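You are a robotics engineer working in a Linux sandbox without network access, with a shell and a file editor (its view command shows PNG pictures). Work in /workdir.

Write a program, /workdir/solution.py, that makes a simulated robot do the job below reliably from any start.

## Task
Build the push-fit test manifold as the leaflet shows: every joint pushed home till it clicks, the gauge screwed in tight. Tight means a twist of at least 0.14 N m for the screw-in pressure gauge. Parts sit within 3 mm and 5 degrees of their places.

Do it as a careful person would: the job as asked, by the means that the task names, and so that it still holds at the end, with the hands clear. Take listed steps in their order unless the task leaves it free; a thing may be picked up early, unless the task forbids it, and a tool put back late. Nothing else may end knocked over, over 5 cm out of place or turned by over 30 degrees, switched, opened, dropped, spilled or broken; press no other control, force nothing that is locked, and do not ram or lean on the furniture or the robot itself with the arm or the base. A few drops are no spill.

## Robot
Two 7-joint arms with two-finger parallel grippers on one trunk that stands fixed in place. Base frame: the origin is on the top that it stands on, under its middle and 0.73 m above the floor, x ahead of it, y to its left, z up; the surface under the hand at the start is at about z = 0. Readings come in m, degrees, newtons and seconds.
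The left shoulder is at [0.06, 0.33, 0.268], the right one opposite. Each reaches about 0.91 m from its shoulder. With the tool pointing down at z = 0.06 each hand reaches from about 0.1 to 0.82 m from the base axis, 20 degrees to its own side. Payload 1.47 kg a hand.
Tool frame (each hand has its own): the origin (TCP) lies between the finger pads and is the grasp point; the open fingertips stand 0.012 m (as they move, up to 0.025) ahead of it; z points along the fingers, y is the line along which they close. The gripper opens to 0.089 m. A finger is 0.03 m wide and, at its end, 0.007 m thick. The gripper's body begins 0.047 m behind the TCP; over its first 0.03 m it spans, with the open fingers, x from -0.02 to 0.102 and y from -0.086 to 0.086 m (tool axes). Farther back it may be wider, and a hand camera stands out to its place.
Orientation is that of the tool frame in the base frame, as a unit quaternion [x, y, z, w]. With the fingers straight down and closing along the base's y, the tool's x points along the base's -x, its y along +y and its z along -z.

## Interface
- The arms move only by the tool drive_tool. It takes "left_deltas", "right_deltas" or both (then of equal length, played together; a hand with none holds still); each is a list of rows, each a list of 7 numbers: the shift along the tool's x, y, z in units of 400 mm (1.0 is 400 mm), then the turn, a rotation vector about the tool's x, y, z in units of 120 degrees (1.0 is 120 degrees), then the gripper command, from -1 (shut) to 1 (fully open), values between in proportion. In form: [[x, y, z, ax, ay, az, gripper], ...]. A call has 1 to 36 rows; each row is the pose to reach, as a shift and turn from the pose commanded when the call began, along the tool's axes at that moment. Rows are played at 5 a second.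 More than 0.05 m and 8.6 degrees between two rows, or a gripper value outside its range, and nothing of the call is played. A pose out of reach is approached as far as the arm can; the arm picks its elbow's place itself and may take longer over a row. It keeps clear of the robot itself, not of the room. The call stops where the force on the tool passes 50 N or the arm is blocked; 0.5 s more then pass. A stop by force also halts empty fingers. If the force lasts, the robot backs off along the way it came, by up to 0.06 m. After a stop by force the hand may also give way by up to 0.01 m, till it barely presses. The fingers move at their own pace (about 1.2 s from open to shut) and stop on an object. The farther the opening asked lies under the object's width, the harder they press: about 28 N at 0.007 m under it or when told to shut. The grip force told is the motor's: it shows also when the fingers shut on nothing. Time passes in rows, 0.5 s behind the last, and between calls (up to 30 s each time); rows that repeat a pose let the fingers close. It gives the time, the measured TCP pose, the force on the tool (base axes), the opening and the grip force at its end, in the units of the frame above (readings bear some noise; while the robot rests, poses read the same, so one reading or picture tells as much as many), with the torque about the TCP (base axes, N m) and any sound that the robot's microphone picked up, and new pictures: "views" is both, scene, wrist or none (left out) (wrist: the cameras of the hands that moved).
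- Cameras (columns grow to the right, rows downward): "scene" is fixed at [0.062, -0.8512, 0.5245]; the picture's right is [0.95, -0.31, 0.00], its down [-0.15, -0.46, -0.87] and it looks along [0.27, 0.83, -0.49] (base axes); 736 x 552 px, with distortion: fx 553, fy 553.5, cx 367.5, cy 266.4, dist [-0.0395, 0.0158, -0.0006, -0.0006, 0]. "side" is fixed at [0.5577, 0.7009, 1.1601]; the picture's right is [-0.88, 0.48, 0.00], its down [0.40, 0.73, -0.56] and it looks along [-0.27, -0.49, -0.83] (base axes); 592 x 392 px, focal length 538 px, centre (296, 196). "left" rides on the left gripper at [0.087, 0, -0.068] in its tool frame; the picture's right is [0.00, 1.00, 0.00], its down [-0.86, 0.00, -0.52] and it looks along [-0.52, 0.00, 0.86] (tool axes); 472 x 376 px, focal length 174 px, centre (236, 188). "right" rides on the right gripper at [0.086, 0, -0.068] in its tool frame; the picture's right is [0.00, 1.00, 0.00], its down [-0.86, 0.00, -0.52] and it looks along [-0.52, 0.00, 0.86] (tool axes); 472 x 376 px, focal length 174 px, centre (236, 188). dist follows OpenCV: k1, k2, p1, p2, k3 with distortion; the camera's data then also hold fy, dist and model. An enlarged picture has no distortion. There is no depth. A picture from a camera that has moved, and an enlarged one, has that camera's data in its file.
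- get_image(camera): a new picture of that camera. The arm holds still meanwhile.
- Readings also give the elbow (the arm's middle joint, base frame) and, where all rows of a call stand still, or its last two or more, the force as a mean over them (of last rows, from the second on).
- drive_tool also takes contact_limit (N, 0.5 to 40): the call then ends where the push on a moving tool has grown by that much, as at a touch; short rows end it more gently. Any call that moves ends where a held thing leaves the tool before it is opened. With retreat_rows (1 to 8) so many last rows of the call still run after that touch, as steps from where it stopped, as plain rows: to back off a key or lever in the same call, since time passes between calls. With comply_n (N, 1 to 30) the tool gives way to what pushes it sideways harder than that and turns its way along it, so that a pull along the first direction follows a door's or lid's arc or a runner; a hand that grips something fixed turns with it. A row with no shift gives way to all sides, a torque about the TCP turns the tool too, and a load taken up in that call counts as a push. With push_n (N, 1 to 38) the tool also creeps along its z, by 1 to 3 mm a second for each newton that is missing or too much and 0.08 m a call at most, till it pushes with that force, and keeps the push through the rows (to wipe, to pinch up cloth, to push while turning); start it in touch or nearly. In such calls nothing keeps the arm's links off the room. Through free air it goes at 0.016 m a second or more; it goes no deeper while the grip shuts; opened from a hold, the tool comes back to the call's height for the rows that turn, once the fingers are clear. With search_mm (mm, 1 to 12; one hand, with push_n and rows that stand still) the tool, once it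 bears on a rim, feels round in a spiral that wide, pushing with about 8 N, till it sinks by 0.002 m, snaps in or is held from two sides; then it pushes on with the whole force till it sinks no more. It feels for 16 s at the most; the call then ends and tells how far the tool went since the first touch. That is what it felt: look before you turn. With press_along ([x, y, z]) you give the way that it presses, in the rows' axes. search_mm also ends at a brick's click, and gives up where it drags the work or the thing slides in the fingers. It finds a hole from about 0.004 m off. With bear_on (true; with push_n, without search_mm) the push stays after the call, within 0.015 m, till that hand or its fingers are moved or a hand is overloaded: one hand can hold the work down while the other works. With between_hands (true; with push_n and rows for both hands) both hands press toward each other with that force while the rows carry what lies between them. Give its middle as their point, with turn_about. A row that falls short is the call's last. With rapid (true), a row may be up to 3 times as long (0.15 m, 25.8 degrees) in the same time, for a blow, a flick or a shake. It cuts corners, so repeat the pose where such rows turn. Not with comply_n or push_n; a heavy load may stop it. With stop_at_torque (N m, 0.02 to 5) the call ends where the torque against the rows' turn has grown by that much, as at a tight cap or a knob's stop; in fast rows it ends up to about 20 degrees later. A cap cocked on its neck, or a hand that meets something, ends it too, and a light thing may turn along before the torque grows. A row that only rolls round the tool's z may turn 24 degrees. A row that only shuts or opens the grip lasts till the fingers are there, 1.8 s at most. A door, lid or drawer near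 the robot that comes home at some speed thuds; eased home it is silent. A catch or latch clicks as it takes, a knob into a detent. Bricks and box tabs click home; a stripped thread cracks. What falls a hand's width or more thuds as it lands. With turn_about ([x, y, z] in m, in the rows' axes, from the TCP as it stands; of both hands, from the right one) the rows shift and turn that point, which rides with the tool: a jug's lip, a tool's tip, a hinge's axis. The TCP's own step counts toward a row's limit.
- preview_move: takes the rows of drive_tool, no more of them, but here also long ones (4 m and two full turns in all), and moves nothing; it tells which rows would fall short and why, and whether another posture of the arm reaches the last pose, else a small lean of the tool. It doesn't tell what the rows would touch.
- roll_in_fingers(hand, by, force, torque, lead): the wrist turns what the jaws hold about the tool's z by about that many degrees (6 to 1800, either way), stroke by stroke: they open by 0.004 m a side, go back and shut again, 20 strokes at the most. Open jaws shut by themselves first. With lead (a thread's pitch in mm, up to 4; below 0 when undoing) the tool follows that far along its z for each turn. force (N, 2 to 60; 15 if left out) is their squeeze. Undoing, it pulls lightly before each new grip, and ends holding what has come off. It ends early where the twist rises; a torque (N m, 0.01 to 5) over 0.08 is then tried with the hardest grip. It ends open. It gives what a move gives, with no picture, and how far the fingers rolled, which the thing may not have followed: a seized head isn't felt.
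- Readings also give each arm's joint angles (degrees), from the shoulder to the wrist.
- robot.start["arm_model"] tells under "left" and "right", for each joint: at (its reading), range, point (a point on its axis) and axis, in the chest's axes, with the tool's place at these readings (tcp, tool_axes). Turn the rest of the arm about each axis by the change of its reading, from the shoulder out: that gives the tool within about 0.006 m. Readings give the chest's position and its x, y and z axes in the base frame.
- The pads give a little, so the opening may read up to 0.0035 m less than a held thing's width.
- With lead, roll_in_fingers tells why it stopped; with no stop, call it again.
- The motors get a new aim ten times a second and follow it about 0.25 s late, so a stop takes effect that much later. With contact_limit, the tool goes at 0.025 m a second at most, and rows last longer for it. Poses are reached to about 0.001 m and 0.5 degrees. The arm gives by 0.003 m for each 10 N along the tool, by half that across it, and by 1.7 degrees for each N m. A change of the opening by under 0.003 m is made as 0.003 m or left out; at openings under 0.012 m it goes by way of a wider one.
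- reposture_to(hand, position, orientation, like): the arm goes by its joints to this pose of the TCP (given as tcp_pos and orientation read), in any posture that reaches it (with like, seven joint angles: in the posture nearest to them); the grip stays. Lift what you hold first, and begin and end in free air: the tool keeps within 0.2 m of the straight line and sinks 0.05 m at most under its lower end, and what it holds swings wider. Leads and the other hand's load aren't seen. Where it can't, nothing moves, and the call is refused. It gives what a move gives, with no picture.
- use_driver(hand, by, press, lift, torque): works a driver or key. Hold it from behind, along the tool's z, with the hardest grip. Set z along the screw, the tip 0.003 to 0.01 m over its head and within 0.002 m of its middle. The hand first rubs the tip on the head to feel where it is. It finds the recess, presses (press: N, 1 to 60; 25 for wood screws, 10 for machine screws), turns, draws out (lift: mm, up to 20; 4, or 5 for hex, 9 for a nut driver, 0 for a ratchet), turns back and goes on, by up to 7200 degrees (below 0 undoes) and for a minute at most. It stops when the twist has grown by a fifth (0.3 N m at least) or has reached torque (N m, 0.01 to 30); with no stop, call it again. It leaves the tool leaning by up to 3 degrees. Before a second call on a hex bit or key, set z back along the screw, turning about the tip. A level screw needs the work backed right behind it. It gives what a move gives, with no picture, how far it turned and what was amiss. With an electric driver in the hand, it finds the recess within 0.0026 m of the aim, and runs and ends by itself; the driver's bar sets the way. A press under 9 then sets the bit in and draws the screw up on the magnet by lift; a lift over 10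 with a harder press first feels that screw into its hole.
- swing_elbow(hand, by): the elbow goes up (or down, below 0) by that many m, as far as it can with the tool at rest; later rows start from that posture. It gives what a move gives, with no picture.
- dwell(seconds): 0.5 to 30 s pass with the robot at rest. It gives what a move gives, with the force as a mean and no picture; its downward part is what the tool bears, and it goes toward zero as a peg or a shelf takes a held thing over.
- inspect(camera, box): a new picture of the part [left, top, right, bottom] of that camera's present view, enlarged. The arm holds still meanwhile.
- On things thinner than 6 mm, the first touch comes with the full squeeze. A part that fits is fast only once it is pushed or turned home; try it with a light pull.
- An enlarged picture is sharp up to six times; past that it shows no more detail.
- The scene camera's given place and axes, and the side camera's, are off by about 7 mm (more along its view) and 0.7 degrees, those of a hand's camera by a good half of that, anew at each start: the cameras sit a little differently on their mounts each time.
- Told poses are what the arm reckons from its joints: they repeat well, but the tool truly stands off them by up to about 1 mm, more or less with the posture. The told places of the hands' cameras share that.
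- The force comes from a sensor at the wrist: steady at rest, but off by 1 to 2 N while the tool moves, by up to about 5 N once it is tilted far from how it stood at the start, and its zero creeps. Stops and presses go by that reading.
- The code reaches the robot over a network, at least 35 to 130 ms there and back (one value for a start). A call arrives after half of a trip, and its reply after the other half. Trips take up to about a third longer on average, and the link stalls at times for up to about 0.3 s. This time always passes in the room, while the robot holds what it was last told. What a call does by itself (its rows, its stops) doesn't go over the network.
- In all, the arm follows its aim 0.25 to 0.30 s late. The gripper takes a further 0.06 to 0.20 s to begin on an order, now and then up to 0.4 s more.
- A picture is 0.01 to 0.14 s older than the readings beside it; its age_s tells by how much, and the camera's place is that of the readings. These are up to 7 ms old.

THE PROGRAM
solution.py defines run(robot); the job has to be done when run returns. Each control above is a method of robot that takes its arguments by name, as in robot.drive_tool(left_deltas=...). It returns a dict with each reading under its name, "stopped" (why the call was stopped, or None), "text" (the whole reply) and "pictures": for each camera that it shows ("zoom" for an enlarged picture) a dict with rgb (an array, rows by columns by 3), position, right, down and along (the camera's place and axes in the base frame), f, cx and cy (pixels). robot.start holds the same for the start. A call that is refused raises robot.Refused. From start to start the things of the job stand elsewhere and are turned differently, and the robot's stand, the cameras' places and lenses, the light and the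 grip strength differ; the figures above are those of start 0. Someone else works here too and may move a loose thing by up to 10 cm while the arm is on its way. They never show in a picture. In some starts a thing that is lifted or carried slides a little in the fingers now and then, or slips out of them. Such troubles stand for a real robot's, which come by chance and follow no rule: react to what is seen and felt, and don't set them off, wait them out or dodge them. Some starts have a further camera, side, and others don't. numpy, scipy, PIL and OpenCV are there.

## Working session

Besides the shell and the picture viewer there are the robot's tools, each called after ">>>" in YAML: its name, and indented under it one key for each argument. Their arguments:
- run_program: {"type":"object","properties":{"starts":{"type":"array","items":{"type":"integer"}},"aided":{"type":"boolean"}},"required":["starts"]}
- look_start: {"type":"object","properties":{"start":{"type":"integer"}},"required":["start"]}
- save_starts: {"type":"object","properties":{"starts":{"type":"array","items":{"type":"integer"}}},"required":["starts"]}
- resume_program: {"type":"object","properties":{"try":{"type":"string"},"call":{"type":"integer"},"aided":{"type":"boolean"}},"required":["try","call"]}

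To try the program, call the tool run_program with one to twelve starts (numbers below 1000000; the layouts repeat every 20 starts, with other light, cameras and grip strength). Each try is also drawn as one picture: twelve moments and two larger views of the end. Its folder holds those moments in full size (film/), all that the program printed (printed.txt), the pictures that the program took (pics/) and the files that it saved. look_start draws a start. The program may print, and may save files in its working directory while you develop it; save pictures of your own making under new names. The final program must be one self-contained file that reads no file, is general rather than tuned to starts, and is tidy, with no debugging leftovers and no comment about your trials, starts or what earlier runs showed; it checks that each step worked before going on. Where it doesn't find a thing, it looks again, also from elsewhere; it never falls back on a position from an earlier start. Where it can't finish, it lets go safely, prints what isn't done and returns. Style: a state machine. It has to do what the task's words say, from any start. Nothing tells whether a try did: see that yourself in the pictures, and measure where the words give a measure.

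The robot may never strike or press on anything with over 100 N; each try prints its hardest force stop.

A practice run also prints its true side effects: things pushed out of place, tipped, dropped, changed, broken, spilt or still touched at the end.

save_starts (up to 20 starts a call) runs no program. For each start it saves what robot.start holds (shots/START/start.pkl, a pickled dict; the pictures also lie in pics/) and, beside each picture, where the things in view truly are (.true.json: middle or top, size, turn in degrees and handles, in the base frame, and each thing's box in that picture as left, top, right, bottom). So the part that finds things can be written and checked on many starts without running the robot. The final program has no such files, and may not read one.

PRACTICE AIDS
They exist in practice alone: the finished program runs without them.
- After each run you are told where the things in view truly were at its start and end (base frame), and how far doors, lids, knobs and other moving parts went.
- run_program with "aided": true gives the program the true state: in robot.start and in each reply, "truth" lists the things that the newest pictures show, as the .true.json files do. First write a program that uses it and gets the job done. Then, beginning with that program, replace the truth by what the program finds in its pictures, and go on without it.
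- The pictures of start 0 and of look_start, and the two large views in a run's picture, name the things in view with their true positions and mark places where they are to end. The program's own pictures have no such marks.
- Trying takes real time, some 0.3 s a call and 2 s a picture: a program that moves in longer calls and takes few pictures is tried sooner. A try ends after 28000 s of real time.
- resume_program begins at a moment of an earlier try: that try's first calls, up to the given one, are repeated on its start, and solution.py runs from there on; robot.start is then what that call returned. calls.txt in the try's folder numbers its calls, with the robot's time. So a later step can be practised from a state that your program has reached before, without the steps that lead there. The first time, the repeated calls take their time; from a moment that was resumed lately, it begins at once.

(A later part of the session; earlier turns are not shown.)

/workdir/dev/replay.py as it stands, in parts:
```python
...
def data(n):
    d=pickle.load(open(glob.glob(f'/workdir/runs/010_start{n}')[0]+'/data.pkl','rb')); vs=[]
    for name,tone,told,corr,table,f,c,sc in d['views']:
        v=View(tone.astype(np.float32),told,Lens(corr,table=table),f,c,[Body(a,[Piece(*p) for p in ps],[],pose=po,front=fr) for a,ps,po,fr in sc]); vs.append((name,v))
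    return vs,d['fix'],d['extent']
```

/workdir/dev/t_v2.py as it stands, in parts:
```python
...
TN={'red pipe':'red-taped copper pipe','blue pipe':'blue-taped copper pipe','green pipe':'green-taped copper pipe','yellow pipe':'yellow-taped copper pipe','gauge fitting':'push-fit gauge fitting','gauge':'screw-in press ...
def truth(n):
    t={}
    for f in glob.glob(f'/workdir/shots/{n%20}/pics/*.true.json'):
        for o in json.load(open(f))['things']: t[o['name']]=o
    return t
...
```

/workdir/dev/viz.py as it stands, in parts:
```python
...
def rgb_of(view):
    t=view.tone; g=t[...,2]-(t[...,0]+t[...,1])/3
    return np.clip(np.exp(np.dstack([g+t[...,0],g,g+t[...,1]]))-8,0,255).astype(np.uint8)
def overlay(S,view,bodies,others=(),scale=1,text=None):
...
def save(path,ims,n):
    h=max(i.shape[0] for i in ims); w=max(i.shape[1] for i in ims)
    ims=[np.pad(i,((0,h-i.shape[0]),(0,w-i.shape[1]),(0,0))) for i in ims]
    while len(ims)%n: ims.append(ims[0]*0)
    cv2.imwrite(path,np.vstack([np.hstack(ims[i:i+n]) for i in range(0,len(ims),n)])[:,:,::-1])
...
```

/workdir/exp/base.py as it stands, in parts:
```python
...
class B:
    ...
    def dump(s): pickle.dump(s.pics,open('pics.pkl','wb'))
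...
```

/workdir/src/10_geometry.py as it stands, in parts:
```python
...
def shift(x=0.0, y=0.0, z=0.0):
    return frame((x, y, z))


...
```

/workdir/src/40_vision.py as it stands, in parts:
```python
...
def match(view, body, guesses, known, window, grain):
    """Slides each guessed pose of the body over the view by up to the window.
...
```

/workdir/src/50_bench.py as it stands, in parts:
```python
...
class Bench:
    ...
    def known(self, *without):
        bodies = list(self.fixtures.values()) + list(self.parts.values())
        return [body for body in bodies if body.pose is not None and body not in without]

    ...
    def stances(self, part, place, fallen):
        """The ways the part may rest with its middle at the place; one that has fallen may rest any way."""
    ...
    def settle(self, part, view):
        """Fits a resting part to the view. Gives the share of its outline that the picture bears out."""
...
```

```bash
cd /workdir && cat src/70_planner.py src/80_job.py; for f in lib build hooks fake replay viz x_data t_v2 t3; do echo "## $f"; cat dev/$f.py; done
```

```text
# ---------------------------------------------------------------------------
# Planning: how to hold a part, with which hand, and from which side to mount it
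# ---------------------------------------------------------------------------

LIFT = 0.10         # the straight way down to a part and up again
HOVER = 0.022       # the gap between a held part and its joint while they are lined up


@dataclass
class Joint:
    """Where a part goes: the middle of the mouth it meets, and how deep the two overlap when home."""
    mouth: np.ndarray
    depth: float
    heading: float      # of the dots' side, which the shut-off valve's lever must face

    def place(self, height, heading=0.0):
        """The pose of an upright part whose end stands so high above the mouth."""
        return shift(*self.mouth + height * UP) @ turn('z', heading)


@dataclass(eq=False)
class Grasp:
    pose: np.ndarray    # the tool in the part's frame, before any roll about the part's axis
    width: float
    pitch: float        # the tool's pitch when the part stands upright; None if it holds the part's two ends
    cost: float


@dataclass
class Move:
    """A hand's way to a goal: by its joints to a posture above, and from there straight down."""
    hand: Hand
    goal: np.ndarray
    above: np.ndarray
    posture: np.ndarray
    cost: float
    opening: float = 0.0
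    grasp: Grasp = None


def grasps_of(part):
    """Ways to lay the pads on the part. The bite is how far a pad reaches past the part's axis."""
    grasps, steps = [], np.arange(-50, 50, 0.5)
    for (first, last, radius), pitch in itertools.product(part.grips, range(-180, 180, 15)):
        tip, upright = fingertip(2 * radius * MM) / MM, tool_pose((0, 0, 0), 0, pitch)
        axis, side = upright[2, :3], upright[0, :3] * (1 if upright[0, 2] >= 0 else -1)
        farthest = max(np.dot(side, (x, 0, z)) for x in (-15, 15) for z in (tip, tip - 37))
        for bite in sorted({min(15, part.radius / MM - 1.8), min(15, max(5.7, part.radius / MM - 5)), 15, 20}):
            line = side * (farthest - bite) + np.outer(steps, axis)
            chord = line[(np.abs(line[:, 0]) <= 15) & (line[:, 2] <= tip) & (line[:, 2] >= tip - 37)]
            half = len(chord) / 4
            for height in np.arange(first - 10, last + 14.1, 2.0 if last - first < 30 else 4.0) if half else ():
                low, high = max(height - half, first), min(height + half, last)
                if high - low >= 9:
                    origin = chord.mean(0) - height * axis
                    cost = 0.4 * (1 - min(high - low, 20) / 20) + 0.006 * (low + high) / 2 + 0.015 * abs(bite - 15)
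                    cost += 0.003 * abs(height - (low + high) / 2)
                    grasps.append(Grasp(upright @ shift(*-origin * MM), 2 * radius * MM, pitch, cost))
    if part.length < 0.076 and part.name != 'gauge':
        for bite in (part.radius - 0.002, part.radius / 2):
            across = shift(z=part.length / 2) @ turn('y', -90) @ turn('z', 90)
            grasps.append(Grasp(across @ shift(z=bite - fingertip(part.length)), part.length, None, 1.0 - 10 * bite))
    return grasps


def downward(tools):
    """Which tool poses suit work on the table: fingers well down, and closing nearly level."""
    return (tools[..., 2, 2] < -0.55) & (np.abs(tools[..., 2, 1]) < 0.38)


def rolls_of(pose):
    """Rolls about a part's axis; for a lying part, one of them turns its x straight up."""
    first = bearing(pose[2, :2]) if abs(pose[2, 2]) < 0.9 else -bearing(pose[:2, 0]) * np.sign(pose[2, 2])
    return np.array([turn('z', first + roll) for roll in range(0, 360, 15)])


def nearby(solids, place, distance):
    return [solid for solid in solids if gap([solid], place[None], 0.0, distance) < distance]


def lifted(poses, height):
    return shift(z=height) @ poses


class Planner:
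    def __init__(self, bench, hands):
        self.bench, self.hands = bench, hands
        self.grasps = {name: grasps_of(part) for name, part in bench.parts.items()}

    def obstacles(self, hand, *without):
        return self.bench.solids(*without) + hand.other.solids(hand.other.rest)

    def reach(self, hand, goals, costs, lift, gripper, load=None, without=(), margin=0.0):
        """The feasible moves to the goals, cheapest first. The load's spheres count only above the goal."""
        if not len(goals):
            return []
        arm, solids = hand.arm, self.obstacles(hand, *without)
        postures, index = arm.postures_for(goals)
        strain = np.zeros(len(index))
        for share in (0, 0.33, 0.66, 1) if lift else (1,):
            if not len(index):
                return []
            postures, arrived = arm.solve(lifted(goals[index], share * lift), postures, 4)
            spheres = gripper if load is None or share < 1 else np.vstack([gripper, load])
            clearance = arm.clearance(postures, solids, spheres)
            keep = arrived & arm.comfortable(postures) & (clearance > margin)
            strain = np.maximum(strain, arm.strain(postures) + (share == 1) * np.maximum(0, 0.02 - clearance) * 15)
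            postures, index, strain = postures[keep], index[keep], strain[keep]
        total = np.asarray(costs)[index] + strain + 0.06 * np.abs(postures - hand.posture).max(1)
        return [Move(hand, goals[index[k]], lifted(goals[index[k]], lift), postures[k], total[k], grasp=index[k])
                for k in np.argsort(total)]

    def mounting_tools(self, part, in_part, width, joint, headings):
        """Tool poses with the part home in the joint, and which of them the opened gripper has room for."""
        tools = np.array([joint.place(-joint.depth, heading) @ in_part for heading in headings])
        gripper = gripper_spheres(min(width + 0.012, FULL_OPENING))
        solids = nearby(self.bench.solids(part), joint.mouth, 0.35)
        clearance = gap(solids, place_spheres(tools, gripper), gripper[:, 3])
        closed = gripper_spheres(width)
        return tools, (clearance > 0.002) & (gap(solids, place_spheres(tools, closed), closed[:, 3]) > 0.002)

    def mountings(self, hand, part, in_part, width, joint):
        """Moves that bring a part, held by the tool pose in_part, over its joint and down into it."""
        headings = joint.heading + np.arange(-180, 180, 15)
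        tools, free = self.mounting_tools(part, in_part, width, joint, headings)
        costs = 0.5 * (headings != joint.heading) * (part.name == 'shut-off valve')
        gripper = gripper_spheres(min(width + 0.012, FULL_OPENING))
        return self.reach(hand, tools[free], costs[free], joint.depth + HOVER, gripper,
                          load_spheres(part, inverse(in_part)), (part,), 0.001)

    def clear_grasps(self, part, pose, grasps):
        """For a part at the pose: (cost, grasp, tool pose, opening) of the best grasp for each tool direction."""
        rolls = rolls_of(pose)
        tools = pose @ rolls[None] @ np.array([grasp.pose for grasp in grasps])[:, None]
        which, roll = np.nonzero(downward(tools))
        tools, middle = tools[which, roll], carry(pose, [0, 0, part.length / 2])
        widths = np.array([grasp.width for grasp in grasps])[which]
        own = [Solid(pose @ solid.pose, solid.half, solid.round) for solid in part.solids]
        columns = [solid for hand in self.hands for solid in hand.arm.column]
        table, *others = self.bench.solids(part) + columns
        others = nearby(others, middle, 0.3)
        costs, openings = np.full(len(tools), np.inf), np.zeros(len(tools))
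        for width in np.unique(widths):
            closed = gripper_spheres(width + 0.002)
            alive = np.flatnonzero(widths == width)
            centres = place_spheres(tools[alive], closed)
            alive = alive[(gap(own, centres, closed[:, 3]) > 0) & (gap([table], centres, closed[:, 3]) > 0.001)]
            centres = place_spheres(tools[alive], closed)
            alive = alive[gap(others, centres, closed[:, 3]) > 0.0005]
            for spare, penalty in ((0.010, 0.0), (0.006, 0.15), (0.0035, 0.4), (0.002, 0.9)):
                opening = min(width + 2 * spare, FULL_OPENING)
                gripper = gripper_spheres(opening)
                clearance = np.minimum.reduce([gap(others + own, place_spheres(lifted(tools[alive], height), gripper),
                                                   gripper[:, 3]) + 0.1 * height for height in (0, 0.012, 0.03)])
                cost = np.where(clearance > 0.0008, penalty + np.maximum(0, 0.004 - clearance) * 150, np.inf)
                better = cost < costs[alive]
                costs[alive[better]], openings[alive[better]] = cost[better], opening
                alive = alive[costs[alive] > 0.15]
        costs += np.array([grasp.cost for grasp in grasps])[which] + 2.0 * np.abs(tools[:, 2, 1])
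        best = {}
        for k in np.argsort(costs)[:np.isfinite(costs).sum()]:
            best.setdefault((grasps[which[k]].pitch, roll[k]), (costs[k], grasps[which[k]], tools[k], openings[k]))
        return list(best.values())

    def picks(self, part, pose, grasps, extra_cost, hands):
        """Moves that take the part at the pose by one of the grasps, cheapest first."""
        poses = [pose] + [pose @ shift(z=part.length) @ turn('x', 180)] * (part.name == 'yellow pipe')
        choices = [choice for each in poses for choice in self.clear_grasps(part, each, grasps)] if grasps else []
        moves = []
        for hand, opening in itertools.product(hands, {choice[3] for choice in choices}):
            some = [choice for choice in choices if choice[3] == opening]
            costs = [cost + extra_cost(grasp, tool) for cost, grasp, tool, _ in some]
            for move in self.reach(hand, np.array([choice[2] for choice in some]), costs, LIFT,
                                   gripper_spheres(opening), without=(part,)):
                move.opening, move.grasp = opening, some[move.grasp][1]
                move.cost -= 0.35 * hand.is_near(move.above)
                moves.append(move)
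        return sorted(moves, key=lambda move: move.cost)

    def direct_pick(self, part, pose, joint, hands):
        """The best way to take the part so that the same hand can mount it, or None."""
        limit = 0 if part.name == 'gauge' else 90
        headings = joint.heading + np.arange(0, 360, 45)
        grasps = [grasp for grasp in self.grasps[part.name] if grasp.pitch is not None and abs(grasp.pitch) <= limit]
        tools = np.array([[joint.place(-joint.depth, heading) @ grasp.pose for heading in headings] for grasp in grasps])
        solids, roomy = nearby(self.bench.solids(part), joint.mouth, 0.12), np.zeros(len(grasps), bool)
        for width in {grasp.width for grasp in grasps}:
            some, closed = np.array([grasp.width == width for grasp in grasps]), gripper_spheres(width)
            roomy[some] = (gap(solids, place_spheres(tools[some], closed), closed[:, 3]) > 0.004).any(1)
        standing = abs(pose[2, 2]) > 0.7

        def tilt_cost(grasp, _):
            return abs(grasp.pitch) / 40 if standing else min(abs(grasp.pitch + 50) / 120, 0.4)

        best, mountings = None, {}
        for move in self.picks(part, pose, list(itertools.compress(grasps, roomy)), tilt_cost, hands):
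            if best is not None and move.cost > best.cost or len(mountings) > 24:
                break
            key = move.hand, move.grasp
            if key not in mountings:
                found = self.mountings(move.hand, part, move.grasp.pose, move.grasp.width, joint)
                mountings[key] = move.hand.arm.strain(found[0].posture) if found else np.inf
            move.cost += mountings[key]
            if np.isfinite(move.cost) and (best is None or move.cost < best.cost):
                best = move
        return best

    def staging_spots(self, part):
        """Free places on the table, the roomiest first."""
        solids = self.bench.solids(part)[1:] + [solid for hand in self.hands for solid in hand.arm.column]
        places = np.array([(x, y, 0.003) for x in np.arange(0.12, 0.6, 0.02) for y in np.arange(-0.56, 0.57, 0.02)])
        places = places[[self.bench.on_table(place, 0.1) for place in places]]
        room = gap(solids, places[:, None], 0.0, 0.11)
        reach = np.min([np.abs(np.linalg.norm((places - hand.arm.shoulder)[:, :2], axis=1) - 0.4)
                        for hand in self.hands], axis=0)
        spots = []
        for k in np.argsort(0.15 * reach - room):
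            if room[k] > 0.05 and all(np.linalg.norm(places[k] - other) > 0.15 for other in spots):
                spots.append(places[k])
        return spots[:5]

    def stagings(self, hand, part, in_part, width, spots):
        """Moves that set a part, held by the tool pose in_part, down at one of the spots."""
        stances = [stance for place in spots for stance in self.bench.staged_stances(part, place)]
        levered = part.name == 'shut-off valve'
        poses = np.array([stance @ roll for stance in stances for roll in rolls_of(stance)])
        tools = poses @ in_part
        keep = downward(tools) & (np.abs(tools[:, 2, 1]) < 0.13) & ((poses[:, 2, 0] > -0.3) | (not levered))
        gripper = gripper_spheres(min(width + 0.016, FULL_OPENING))
        poses, tools = poses[keep], tools[keep]
        keep = gap(self.bench.solids(part), place_spheres(tools, gripper), gripper[:, 3]) > -0.001
        poses, tools = poses[keep], tools[keep]
        costs = 1 + tools[:, 2, 2] + levered * np.abs(poses[:, 2, 0]) + 0.5 * (poses[:, 2, 2] < 0.7)
        return self.reach(hand, tools, costs, LIFT, gripper, load_spheres(part, inverse(in_part)), (part,), -0.001)

    def useful_staging(self, hand, part, in_part, width, joint):
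        """The best way to set the held part down so that some hand can then take and mount it, or None."""
        tried = []
        for move in self.stagings(hand, part, in_part, width, self.staging_spots(part)):
            pose = move.goal @ inverse(in_part)
            if any(np.linalg.norm(pose[:3, 3] - other[:3, 3]) < 0.07 and pose[:3, 2] @ other[:3, 2] > 0.8 for other in tried):
                continue
            tried.append(pose)
            follow_up = self.direct_pick(part, pose, joint, self.hands)
            if follow_up is not None and follow_up.cost < 1.2 + 0.2 * len(tried):
                return move
            if len(tried) > 14:
                break
        return None

    def staging_pick(self, part, hands):
        """The best way to take a part that has to be set down and taken anew, or None."""
        def usefulness(grasp, tool):
            return 1 + tool[2, 2]

        spots, tried = self.staging_spots(part), set()
        for move in self.picks(part, part.pose, self.grasps[part.name], usefulness, hands):
            if (move.hand, move.grasp) not in tried and len(tried) < 20:
                tried.add((move.hand, move.grasp))
                if self.stagings(move.hand, part, inverse(part.pose) @ move.goal, move.grasp.width, spots):
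                    return move
< truncated lines 264-271 >
...in range(len(yaws)) for j in range(len(pitches))])
        eyes = (goals @ CAMERA_IN_TOOL)[:, None, :3, 3]
        sight = eyes + np.linspace(0, 1 - 0.05 / distance, 20)[:, None] * (target - eyes)
        costs += 2 * (gap(self.obstacles(hand) + hand.arm.column, sight, 0.012) < 0)
        return self.reach(hand, goals, costs, 0, hand.spheres(), without=(hand.load,), margin=0.015)


# ---------------------------------------------------------------------------
# The job
# ---------------------------------------------------------------------------

class Job:
    def __init__(self, robot):
        self.link, self.bench, self.random = Link(robot), Bench(), np.random.default_rng(1)
        self.hands = right, left = Hand(self.link, 'right'), Hand(self.link, 'left')
        right.other, left.other = left, right
        self.planner = Planner(self.bench, self.hands)
        self.overviews = []

    # ----- getting about -----

    def travel(self, move):
        """Takes the hand along a clear way to the pose above the move's goal."""
        hand = move.hand
        for direct in (True, False, False):
            solids = self.bench.solids(hand.load) + hand.other.solids()
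            way = hand.arm.route(hand.posture, move.posture, solids, hand.spheres(), self.random, direct)
            if way is None:
                break
            try:
                for posture in way[:-1]:
                    hand.reposture(posture, hand.arm.tcp(posture))
                return hand.reposture(move.posture, move.above)
            except Setback as setback:
                if 'refused' not in str(setback):
                    raise
        raise NoWay(f'no clear way for the {hand.side} arm')

    def take_first(self, moves):
        """Travels the first of the moves that has a clear way, after the other hand has made room."""
        for move in moves[:4]:
            self.rest(move.hand.other)
            try:
                self.travel(move)
                return move
            except NoWay:
                continue
        raise NoWay('no way to get the hand there')

    def resting_moves(self, hand, x, y):
        outward = np.sign(hand.arm.shoulder[1])
        goals = np.array([tool_pose((x, outward * y, height), outward * yaw, 14)
                          for height in (0.43, 0.47) for yaw in (15, 30, 45)])
        return self.planner.reach(hand, goals, 0.1 * np.arange(len(goals)), 0, hand.spheres(), margin=0.01)

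    def rest(self, hand):
        if hand.rest is not None and np.abs(hand.posture - hand.rest).max() > 0.15:
            pose = hand.arm.tcp(hand.rest)
            self.travel(Move(hand, pose, pose, hand.rest, 0))

    # ----- states -----

    def survey(self):
        """Looks over the bench from above with both hands and finds the table and the manifold."""
        for hand in sorted(self.hands, key=lambda hand: abs(hand.pose[1, 3])):
            hand.set_opening(FULL_OPENING)
            self.travel(self.resting_moves(hand, 0.29, 0.29)[0])
        self.overviews = [hand.overview() for hand in self.hands]
        self.bench.find_table(self.overviews)
        for name in self.bench.fixtures:
            if not self.bench.find_fixture(name, self.overviews):
                raise Setback(f'the {name} was not found')
        self.bench.surveyed = True
        for hand in self.hands:
            hand.rest = self.resting_moves(hand, 0.27, 0.38)[0].posture
        return self.calibrate

    def calibrate(self):
        """Learns how each hand's camera sits on its mount, and where the manifold is, from views of it."""
        manifold, pairs = self.bench.fixtures['manifold'], []
        tees = carry(manifold.pose, np.array([(x, y, z) for y in TEES.values() for x, z in ((0, TEE_TOP), (-31, 20))]) * MM)
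        for hand, overview in zip(self.hands, self.overviews):
            outward, views = np.sign(hand.arm.shoulder[1]), [overview]
            for yaw in (10, 100, 190):
                yaws = outward * (yaw + np.array([0, -15, 15, -30, 30]))
                self.take_first(self.planner.viewpoints(hand, tees.mean(0), 0.27, yaws))
                hand.move(hand.aim)
                views.append(hand.look(tees, 0.02))
            for widths in ((6, 3, 1.5), (1, 0.6)):
                fit([(view, manifold) for view in views],
                    [Unknown(hand.lens, 'correction', 4, 0.5), Unknown(manifold, 'pose', (6, 6, 0), (0, 0, 1), manifold.pose)],
                    [], widths)
            pairs += [(view, manifold) for view in views]
        return None
## lib
import glob,sys,types
def source(extra=()):
    return ''.join(open(f).read() for f in sorted(glob.glob('/workdir/src/*.py'))+list(extra))
def load():
    m=types.ModuleType('sol'); sys.modules['sol']=m
    for f in sorted(glob.glob('/workdir/src/*.py')): exec(compile(open(f).read(),f,'exec'),m.__dict__)
    return m
## build
import sys; sys.path.insert(0,'/workdir/dev')
import lib
open('/workdir/solution.py','w').write(lib.source(sys.argv[1:]))
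## hooks

import pickle,time,traceback
np.set_printoptions(precision=4,suppress=True,linewidth=220)
class Recorder:
    def __init__(s,robot):
        s.robot=robot; s.Refused=robot.Refused; s.start=robot.start; s.f=open('log.pkl','wb'); pickle.dump(('start',{},dict(robot.start)),s.f); s.t=robot.start['clock']; s.quiet=False
        s.txt=open('log.txt','w')
    def note(s,*a): print(*a,file=s.txt); s.txt.flush()
    def __getattr__(s,name):
        def call(**kw):
            try: r=getattr(s.robot,name)(**kw)
            except s.Refused as e:
                pickle.dump((name,kw,str(e)),s.f); s.note(name,'REFUSED',e); raise
            pickle.dump((name,kw,dict(r)),s.f); s.f.flush()
            h=kw.get('hand') or kw.get('camera') or ('left' if 'left_deltas' in kw else 'right')
            extra=[l[:260] for l in r['text'].split('\n') if not l.startswith(('left_','right_','left j','right j','chest','clock'))]
            opts={k:v for k,v in kw.items() if k not in('left_deltas','right_deltas','hand','camera','position','orientation','like')}
            if name in('inspect','get_image') : s.note(name,h,opts,r.get('clock'))
            else: s.note(name[:6],h[0],len(kw.get(h+'_deltas',())),opts or '','t',r['clock'],r[h+'_tcp_pos'],'F',r[h+'_contact_force'],'T',r[h+'_wrist_torque'],'w',r[h+'_width'],r[h+'_finger_force'],'q',np.round(r[h+'_joint angles']).astype(int),r['stopped'] or '',extra or '')
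            return r
        return call
## fake
"""kinematic stand-in robot for planner checks"""
import sys,pickle,time,json,glob; sys.path.insert(0,'/workdir/dev')
from t_v2 import *
def setup(n,rnd=None):
    class R:
        Refused=KeyError; start=pickle.load(open(f'/workdir/shots/{n%20}/start.pkl','rb'))
        def reposture_to(s,hand,position,orientation,like):
            s.legs+=1; return {'text':'','stopped':None,hand+'_tcp_pos':position,hand+'_orientation':orientation,hand+'_joint angles':like}
        legs=0
    job=Job(R()); T=truth(n); b=job.bench
    M=np.array(T['red-taped copper pipe']['centre'][:2])-[.08,.335]
    for hand in sorted(job.hands,key=lambda h:abs(h.pose[1,3])): job.travel(job.resting_moves(hand,.29,.29)[0])
    b.fixtures['manifold'].pose=shift(*M); b.fixtures['board'].pose=shift(*M+[.045,-.325]); b.fixtures['rack'].pose=shift(*M+[.04,.305])
    l=T['leaflet']; b.fixtures['leaflet'].pose=shift(*l['centre'][:2])@turn('z',l['yaw']+90)@shift(-.097)
    b.extent=np.array([M+[-.335,-.655],M+[.44,.655]]); b.surveyed=True
    for hand in job.hands: hand.rest=job.resting_moves(hand,.27,.38)[0].posture
    return job,T,M
if __name__=='__main__':
    for n in range(20):
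        t=time.time(); job,T,M=setup(n); out=[job.link.robot.legs]
        for hand in job.hands:
            o=np.sign(hand.arm.shoulder[1])
            for yaw in (10,100,190):
                mv=job.planner.viewpoints(hand,np.r_[M,.046],.27,o*(yaw+np.array([0,-15,15,-30,30]))); l=job.link.robot.legs
                m=job.take_first(mv); out.append((round(float(m.cost),2),job.link.robot.legs-l))
        print(n,out,round(time.time()-t,1))
## replay
import sys,pickle,time,json,glob; sys.path.insert(0,'/workdir/dev')
from t_v2 import *
def entries(d):
    f=open(d+'/log.pkl','rb'); out=[]
    while True:
        try: out.append(pickle.load(f))
        except EOFError: return out
class Done(BaseException): pass
class Replay:
    class Refused(Exception): pass
    def __init__(s,d): s.E=entries(d); s.start=s.E[0][2]; s.k=0
    def note(s,*a): print(*a)
    def __getattr__(s,name):
        def call(**kw):
            s.k+=1
            if s.k>=len(s.E): raise Done()
            n,k,r=s.E[s.k]
            if n!=name: print('DIVERGED',s.k,n,name); raise Done()
            if isinstance(r,str): raise s.Refused(r)
            return r
        return call
def data(n):
    d=pickle.load(open(glob.glob(f'/workdir/runs/010_start{n}')[0]+'/data.pkl','rb')); vs=[]
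    for name,tone,told,corr,table,f,c,sc in d['views']:
        v=View(tone.astype(np.float32),told,Lens(corr,table=table),f,c,[Body(a,[Piece(*p) for p in ps],[],pose=po,front=fr) for a,ps,po,fr in sc]); vs.append((name,v))
    return vs,d['fix'],d['extent']
## viz
import numpy as np,cv2
def rgb_of(view):
    t=view.tone; g=t[...,2]-(t[...,0]+t[...,1])/3
    return np.clip(np.exp(np.dstack([g+t[...,0],g,g+t[...,1]]))-8,0,255).astype(np.uint8)
def overlay(S,view,bodies,others=(),scale=1,text=None):
    im=cv2.resize(rgb_of(view),None,fx=scale,fy=scale,interpolation=cv2.INTER_LINEAR)
    for b in bodies:
        o=S.Outline(view,b,list(others),0.001)
        if not len(o.points): continue
        sure=o.pull(0.00035)[1]
        for p,s in zip(o.pixels,sure):
            q=np.round((p+.5)*scale-.5).astype(int)
            im[q[1],q[0]]=(0,255,0) if s>.5 else (255,0,255)
            if scale>=2: im[q[1]:q[1]+2,q[0]:q[0]+2]=im[q[1],q[0]]
    if text: cv2.putText(im,text,(3,12),0,0.4,(255,255,0),1)
    return im
def save(path,ims,n):
    h=max(i.shape[0] for i in ims); w=max(i.shape[1] for i in ims)
    ims=[np.pad(i,((0,h-i.shape[0]),(0,w-i.shape[1]),(0,0))) for i in ims]
    while len(ims)%n: ims.append(ims[0]*0)
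    cv2.imwrite(path,np.vstack([np.hstack(ims[i:i+n]) for i in range(0,len(ims),n)])[:,:,::-1])
PAL=np.array([(40,70,120),(255,255,255),(140,140,140),(0,0,0),(200,160,90),(255,110,40),(150,150,0),(255,0,0),(0,255,0),(0,0,255),(255,255,0)],np.uint8)
def classes(view): return PAL[view.shares()[:11].argmax(0)]
## x_data

def run(robot):
    rec=Recorder(robot); job=Job(rec); globals()['LIKELY']=-1
    job.survey(); job.calibrate()
    b=job.bench
    print('manifold',b.fixtures['manifold'].pose[:3,3],round(bearing(b.fixtures['manifold'].pose[:3,0]),2),[(np.round(h.lens.correction[:3,3]*1000,1),np.round(rotation_vector(h.lens.correction),2)) for h in job.hands])
    out=[]
    T={}
    for r in (robot.start,): 
        for o in r['truth']: T[o['name']]=o
    import json,glob
    keep=[(v,'overview') for v in job.overviews]
    for h in job.hands[::-1]:
        names=[n for n in T if n!='leaflet' and (T[n]['centre'][1]>0.02)==(h.side=='left') and 'blue-t' not in n and 'green-t' not in n]
        for n in names:
            c=np.array(T[n]['centre']); 
            if 'red-t' in n: c=c+[-.03,-.025,-.01]
            try:
                job.take_first(job.planner.viewpoints(h,c,0.24,np.arange(0,360,30),(20,0) if 'red-t' not in n else (-10,-25)))
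                h.move(h.aim); keep.append((h.look(c,.055 if 'red-t' not in n else .09),n))
            except Setback as e: print(n,e)
    for v,n in keep: v._shares=None
    pickle.dump(dict(views=[(n,v.tone.astype(np.float16),v.told,v.lens.correction,v.lens.table,v.focal,v.centre,[(x.name,[(p.corners,p.colour) for p in x.pieces],x.pose,x.front) for x in v.scenery]) for v,n in keep],fix={k:f.pose for k,f in b.fixtures.items()},extent=b.extent),open('data.pkl','wb'))
    print('clock',job.link.reading['clock'])
## t_v2
import sys,pickle,time,json,glob; sys.path.insert(0,'/workdir/dev')
import lib,viz; S=lib.load(); globals().update({k:v for k,v in S.__dict__.items() if k[:2]!='__'})
np.set_printoptions(precision=4,suppress=True,linewidth=200)
TN={'red pipe':'red-taped copper pipe','blue pipe':'blue-taped copper pipe','green pipe':'green-taped copper pipe','yellow pipe':'yellow-taped copper pipe','gauge fitting':'push-fit gauge fitting','gauge':'screw-in pressure gauge','relief valve':'push-fit relief valve','shut-off valve':'push-fit shut-off valve','stop end':'push-fit stop end','leaflet':'leaflet'}
def truth(n):
    t={}
    for f in glob.glob(f'/workdir/shots/{n%20}/pics/*.true.json'):
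        for o in json.load(open(f))['things']: t[o['name']]=o
    return t
class Fake:
    Refused=KeyError
    def __init__(s,n):
        s.P={c['cam']:c for c in pickle.load(open(f'runs/009_start{n}/survey.pkl','rb'))}
        s.start=pickle.load(open(f'shots/{n%20}/start.pkl','rb')); s.start.update(s.P['left']['reading'])
    def get_image(s,camera): return dict(text='',pictures={camera:s.P[camera]})
    def inspect(s,camera,box): return dict(text='',pictures={'zoom':min(s.P[camera]['tiles'],key=lambda z:np.abs(np.subtract(z['box'],box)).sum())})
if __name__=='__main__':
  ims=[]
  for n in map(int,sys.argv[1:]):
    link=Link(Fake(n)); L,R=Hand(link,'left'),Hand(link,'right'); L.other,R.other=R,L
    t=time.time(); views=[R.overview(),L.overview()]; b=Bench(); b.find_table(views); print(n,b.extent.ravel(),time.time()-t)
    m0=S.match; log=[]
    def m(*a): r=m0(*a); log.append(round(r[0][0],2)); return r
    S.match=m; T=truth(n)
    for name in b.fixtures:
        t=time.time(); log.clear(); ok=b.find_fixture(name,views); p=b.fixtures[name].pose
        print('  ',name,ok,p[:3,3] if ok else None,round(bearing(p[:3,0]),1) if ok else None,sorted(log)[::-1][:6],round(time.time()-t,1))
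    for name in SEARCH_ORDER:
        t=time.time(); log.clear(); p=b.parts[name]; ok=b.find_part(p,views)
        print('  ',name,ok,np.round((p.middle()-T[TN[name]]['centre'])*1000,1) if ok else None,sorted(log)[::-1][:6],round(time.time()-t,1))
    S.match=m0
    ims+=[viz.overlay(S,v,b.known(),b.known())[:760,230:1190] for v in views]
  viz.save('view/a.png',ims,2)
## t3
from replay import *
job=Job(Replay('runs/010_start52'))
try: job.survey()
except IndexError: pass
print(job.bench.extent.ravel(),{k:(f.pose[:2,3],bearing(f.pose[:3,0]).round(1)) for k,f in job.bench.fixtures.items()})
for n in (43,46,47,49,51,54,58):
    vs,fix,ext=data(n); T=truth(n); M=np.array(T['red-taped copper pipe']['centre'][:2])-[.08,.335]; l=T['leaflet']
    L=shift(*l['centre'][:2])@turn('z',l['yaw']+90)@shift(-.097)
    print(n,(ext-M).ravel(),[(k,np.round((p[:2,3]-(M if k!='leaflet' else L[:2,3]))*1000),round(bearing(p[:3,0])-(k=='leaflet')*(l['yaw']+90))) for k,p in fix.items()])
b=job.bench
viz.save('view/a.png',[cv2.resize(x,None,fx=.55,fy=.55,interpolation=cv2.INTER_AREA) for v in job.overviews for x in (viz.overlay(S,v,b.known(),b.known()),viz.classes(v))],2)
```

View /workdir/start0/pics/000_scene.png

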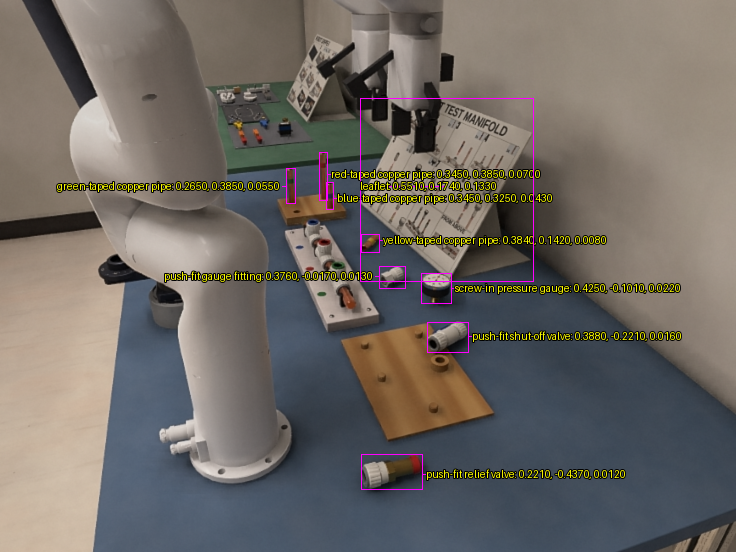

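```bash
cd /workdir && tail -14 src/70_planner.py; cat > dev/t4.py <<'EOF'
from replay import *
for n in (43,):
    vs,fix,ext=data(n); print([(k,v.tone.shape) for k,v in vs])
ims=[]
for n in (43,47,54):
    vs,fix,ext=data(n)
    ims+=[cv2.resize(viz.rgb_of(v),None,fx=.5,fy=.5,interpolation=cv2.INTER_AREA) for k,v in vs[:2]]
viz.save('view/a.png',ims,2)
EOF
python dev/t4.py
```

```text
                if self.stagings(move.hand, part, inverse(part.pose) @ move.goal, move.grasp.width, spots):
                    return move
        return None

    def viewpoints(self, hand, target, distance, yaws, pitches=(0, 20, -20)):
        """Moves that bring the hand's camera to the distance from the target, with nothing between them."""
        ray = np.array([-np.sin(np.radians(19)), 0, np.cos(np.radians(19))])
        back = shift(*-(CAMERA_IN_TOOL[:3, 3] + distance * ray))
        goals = np.array([tool_pose(target, yaw, pitch) @ back for yaw in yaws for pitch in pitches])
        costs = np.array([0.02 * i + 0.1 * j for i in range(len(yaws)) for j in range(len(pitches))])
        eyes = (goals @ CAMERA_IN_TOOL)[:, None, :3, 3]
        sight = eyes + np.linspace(0, 1 - 0.05 / distance, 20)[:, None] * (target - eyes)
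        costs += 2 * (gap(self.obstacles(hand) + hand.arm.column, sight, 0.012) < 0)
        return self.reach(hand, goals, costs, 0, hand.spheres(), without=(hand.load,), margin=0.015)
[('overview', (1128, 1416, 3)), ('overview', (1128, 1416, 3)), ('red-taped copper pipe', (376, 472, 3)), ('yellow-taped copper pipe', (376, 472, 3)), ('screw-in pressure gauge', (376, 472, 3)), ('push-fit relief valve', (376, 472, 3)), ('push-fit shut-off valve', (376, 472, 3)), ('push-fit stop end', (376, 472, 3))]
```

View /workdir/view/a.png

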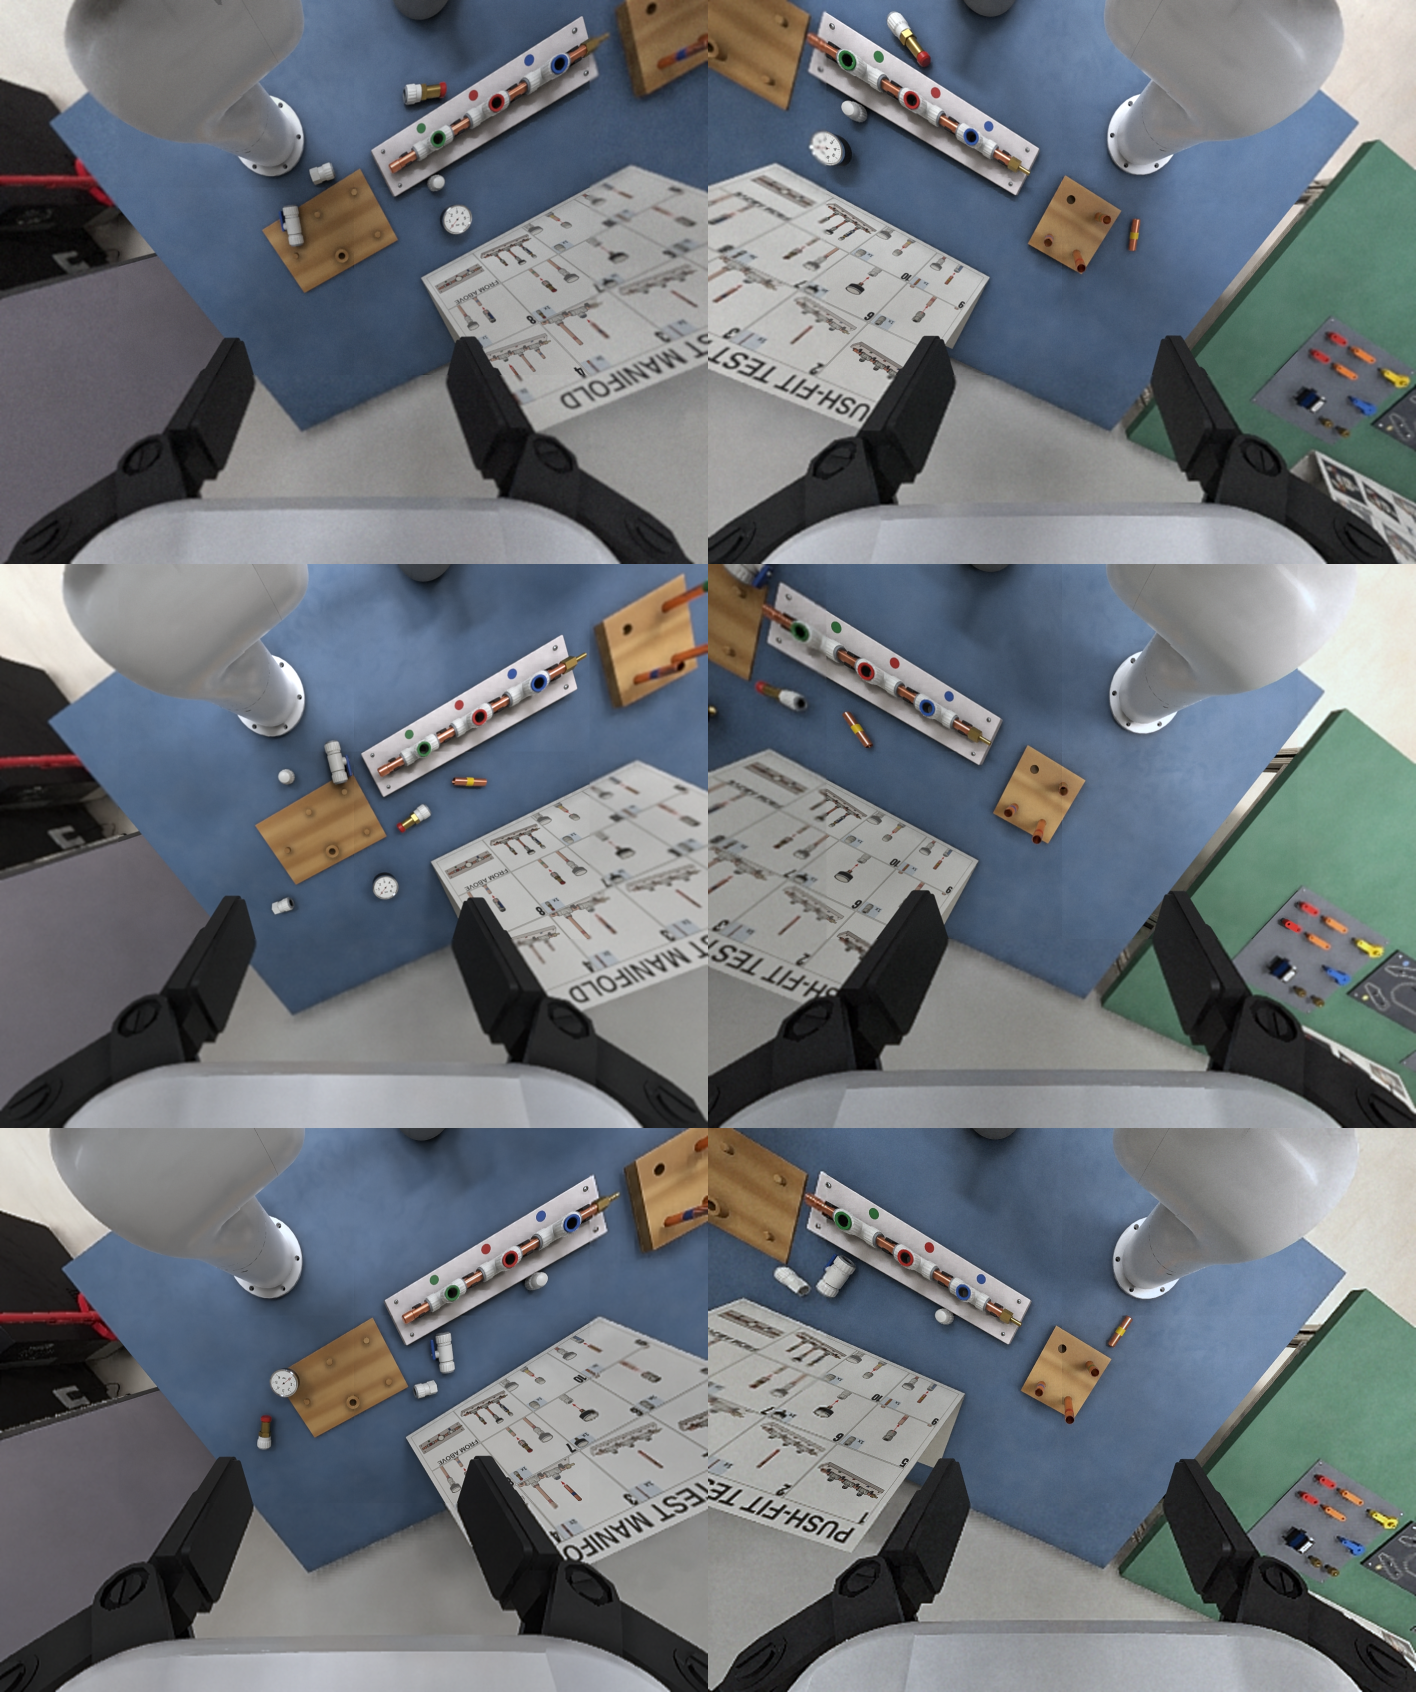

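```bash
cd /workdir && cat > dev/t5.py <<'EOF'
from replay import *
RN={v:k for k,v in TN.items()}
ims=[]; store={}
for n in (43,46,47,49,51,54,58):
    vs,fix,ext=data(n); T=truth(n); b=Bench(); b.extent=ext
    M=np.array(T['red-taped copper pipe']['centre'][:2])-[.08,.335]
    for k,p in fix.items(): b.fixtures[k].pose=p
    b.fixtures['board'].pose=shift(*M+[.045,-.325]); b.fixtures['rack'].pose=shift(*M+[.04,.305])
    for c in ('red','blue','green'):
        p=b.parts[c+' pipe']; p.pose=shift(*T[TN[p.name]]['centre'][:2],.005)
    for k,v in vs[2:]:
        p=b.parts[RN[k]]; c=np.array(T[k]['centre'])
        if k.startswith('red'):
            ps=[b.parts[c+' pipe'] for c in ('red','blue','green')]
            for p in ps: b.settle(p,v)
            ims.append(viz.overlay(S,v,ps+[b.fixtures['rack']],b.known(),text=str(n))); continue
        res=match(v,p,b.stances(p,c,False),b.known(p),.008,.0008)
        best=[]
        for sc,pose in res:
            if all(pose[:3,2]@q[:3,2]<.5 or pose[:3,0]@q[:3,0]<.5 for _,_,q in best) and len(best)<4:
                p.pose=pose; su=b.settle(p,v); best.append((su,sc,p.pose))
        best.sort(key=lambda e:-e[0]); p.pose=best[0][2]
        ims.append(viz.overlay(S,v,[p],b.known(),text=f'{n} '+' '.join(f'{a:.2f}/{c_:.2f}' for a,c_,_ in best))[40:340,70:400])
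        cv2.putText(ims[-1],f'{n} '+' '.join(f'{a:.2f}/{c_:.2f}' for a,c_,_ in best),(3,12),0,0.4,(255,255,0),1)
    store[n]={x.name:x.pose for x in b.known()}
pickle.dump(store,open('dev/poses.pkl','wb'))
viz.save('view/a.png',[i for i in ims if i.shape[0]==300][:24],6)
viz.save('view/b.png',[i for i in ims if i.shape[0]!=300],4)
print(len(ims))
EOF
time python dev/t5.py
```

```text
44
real	0m18.485s
user	0m18.231s
sys	0m0.405s
```

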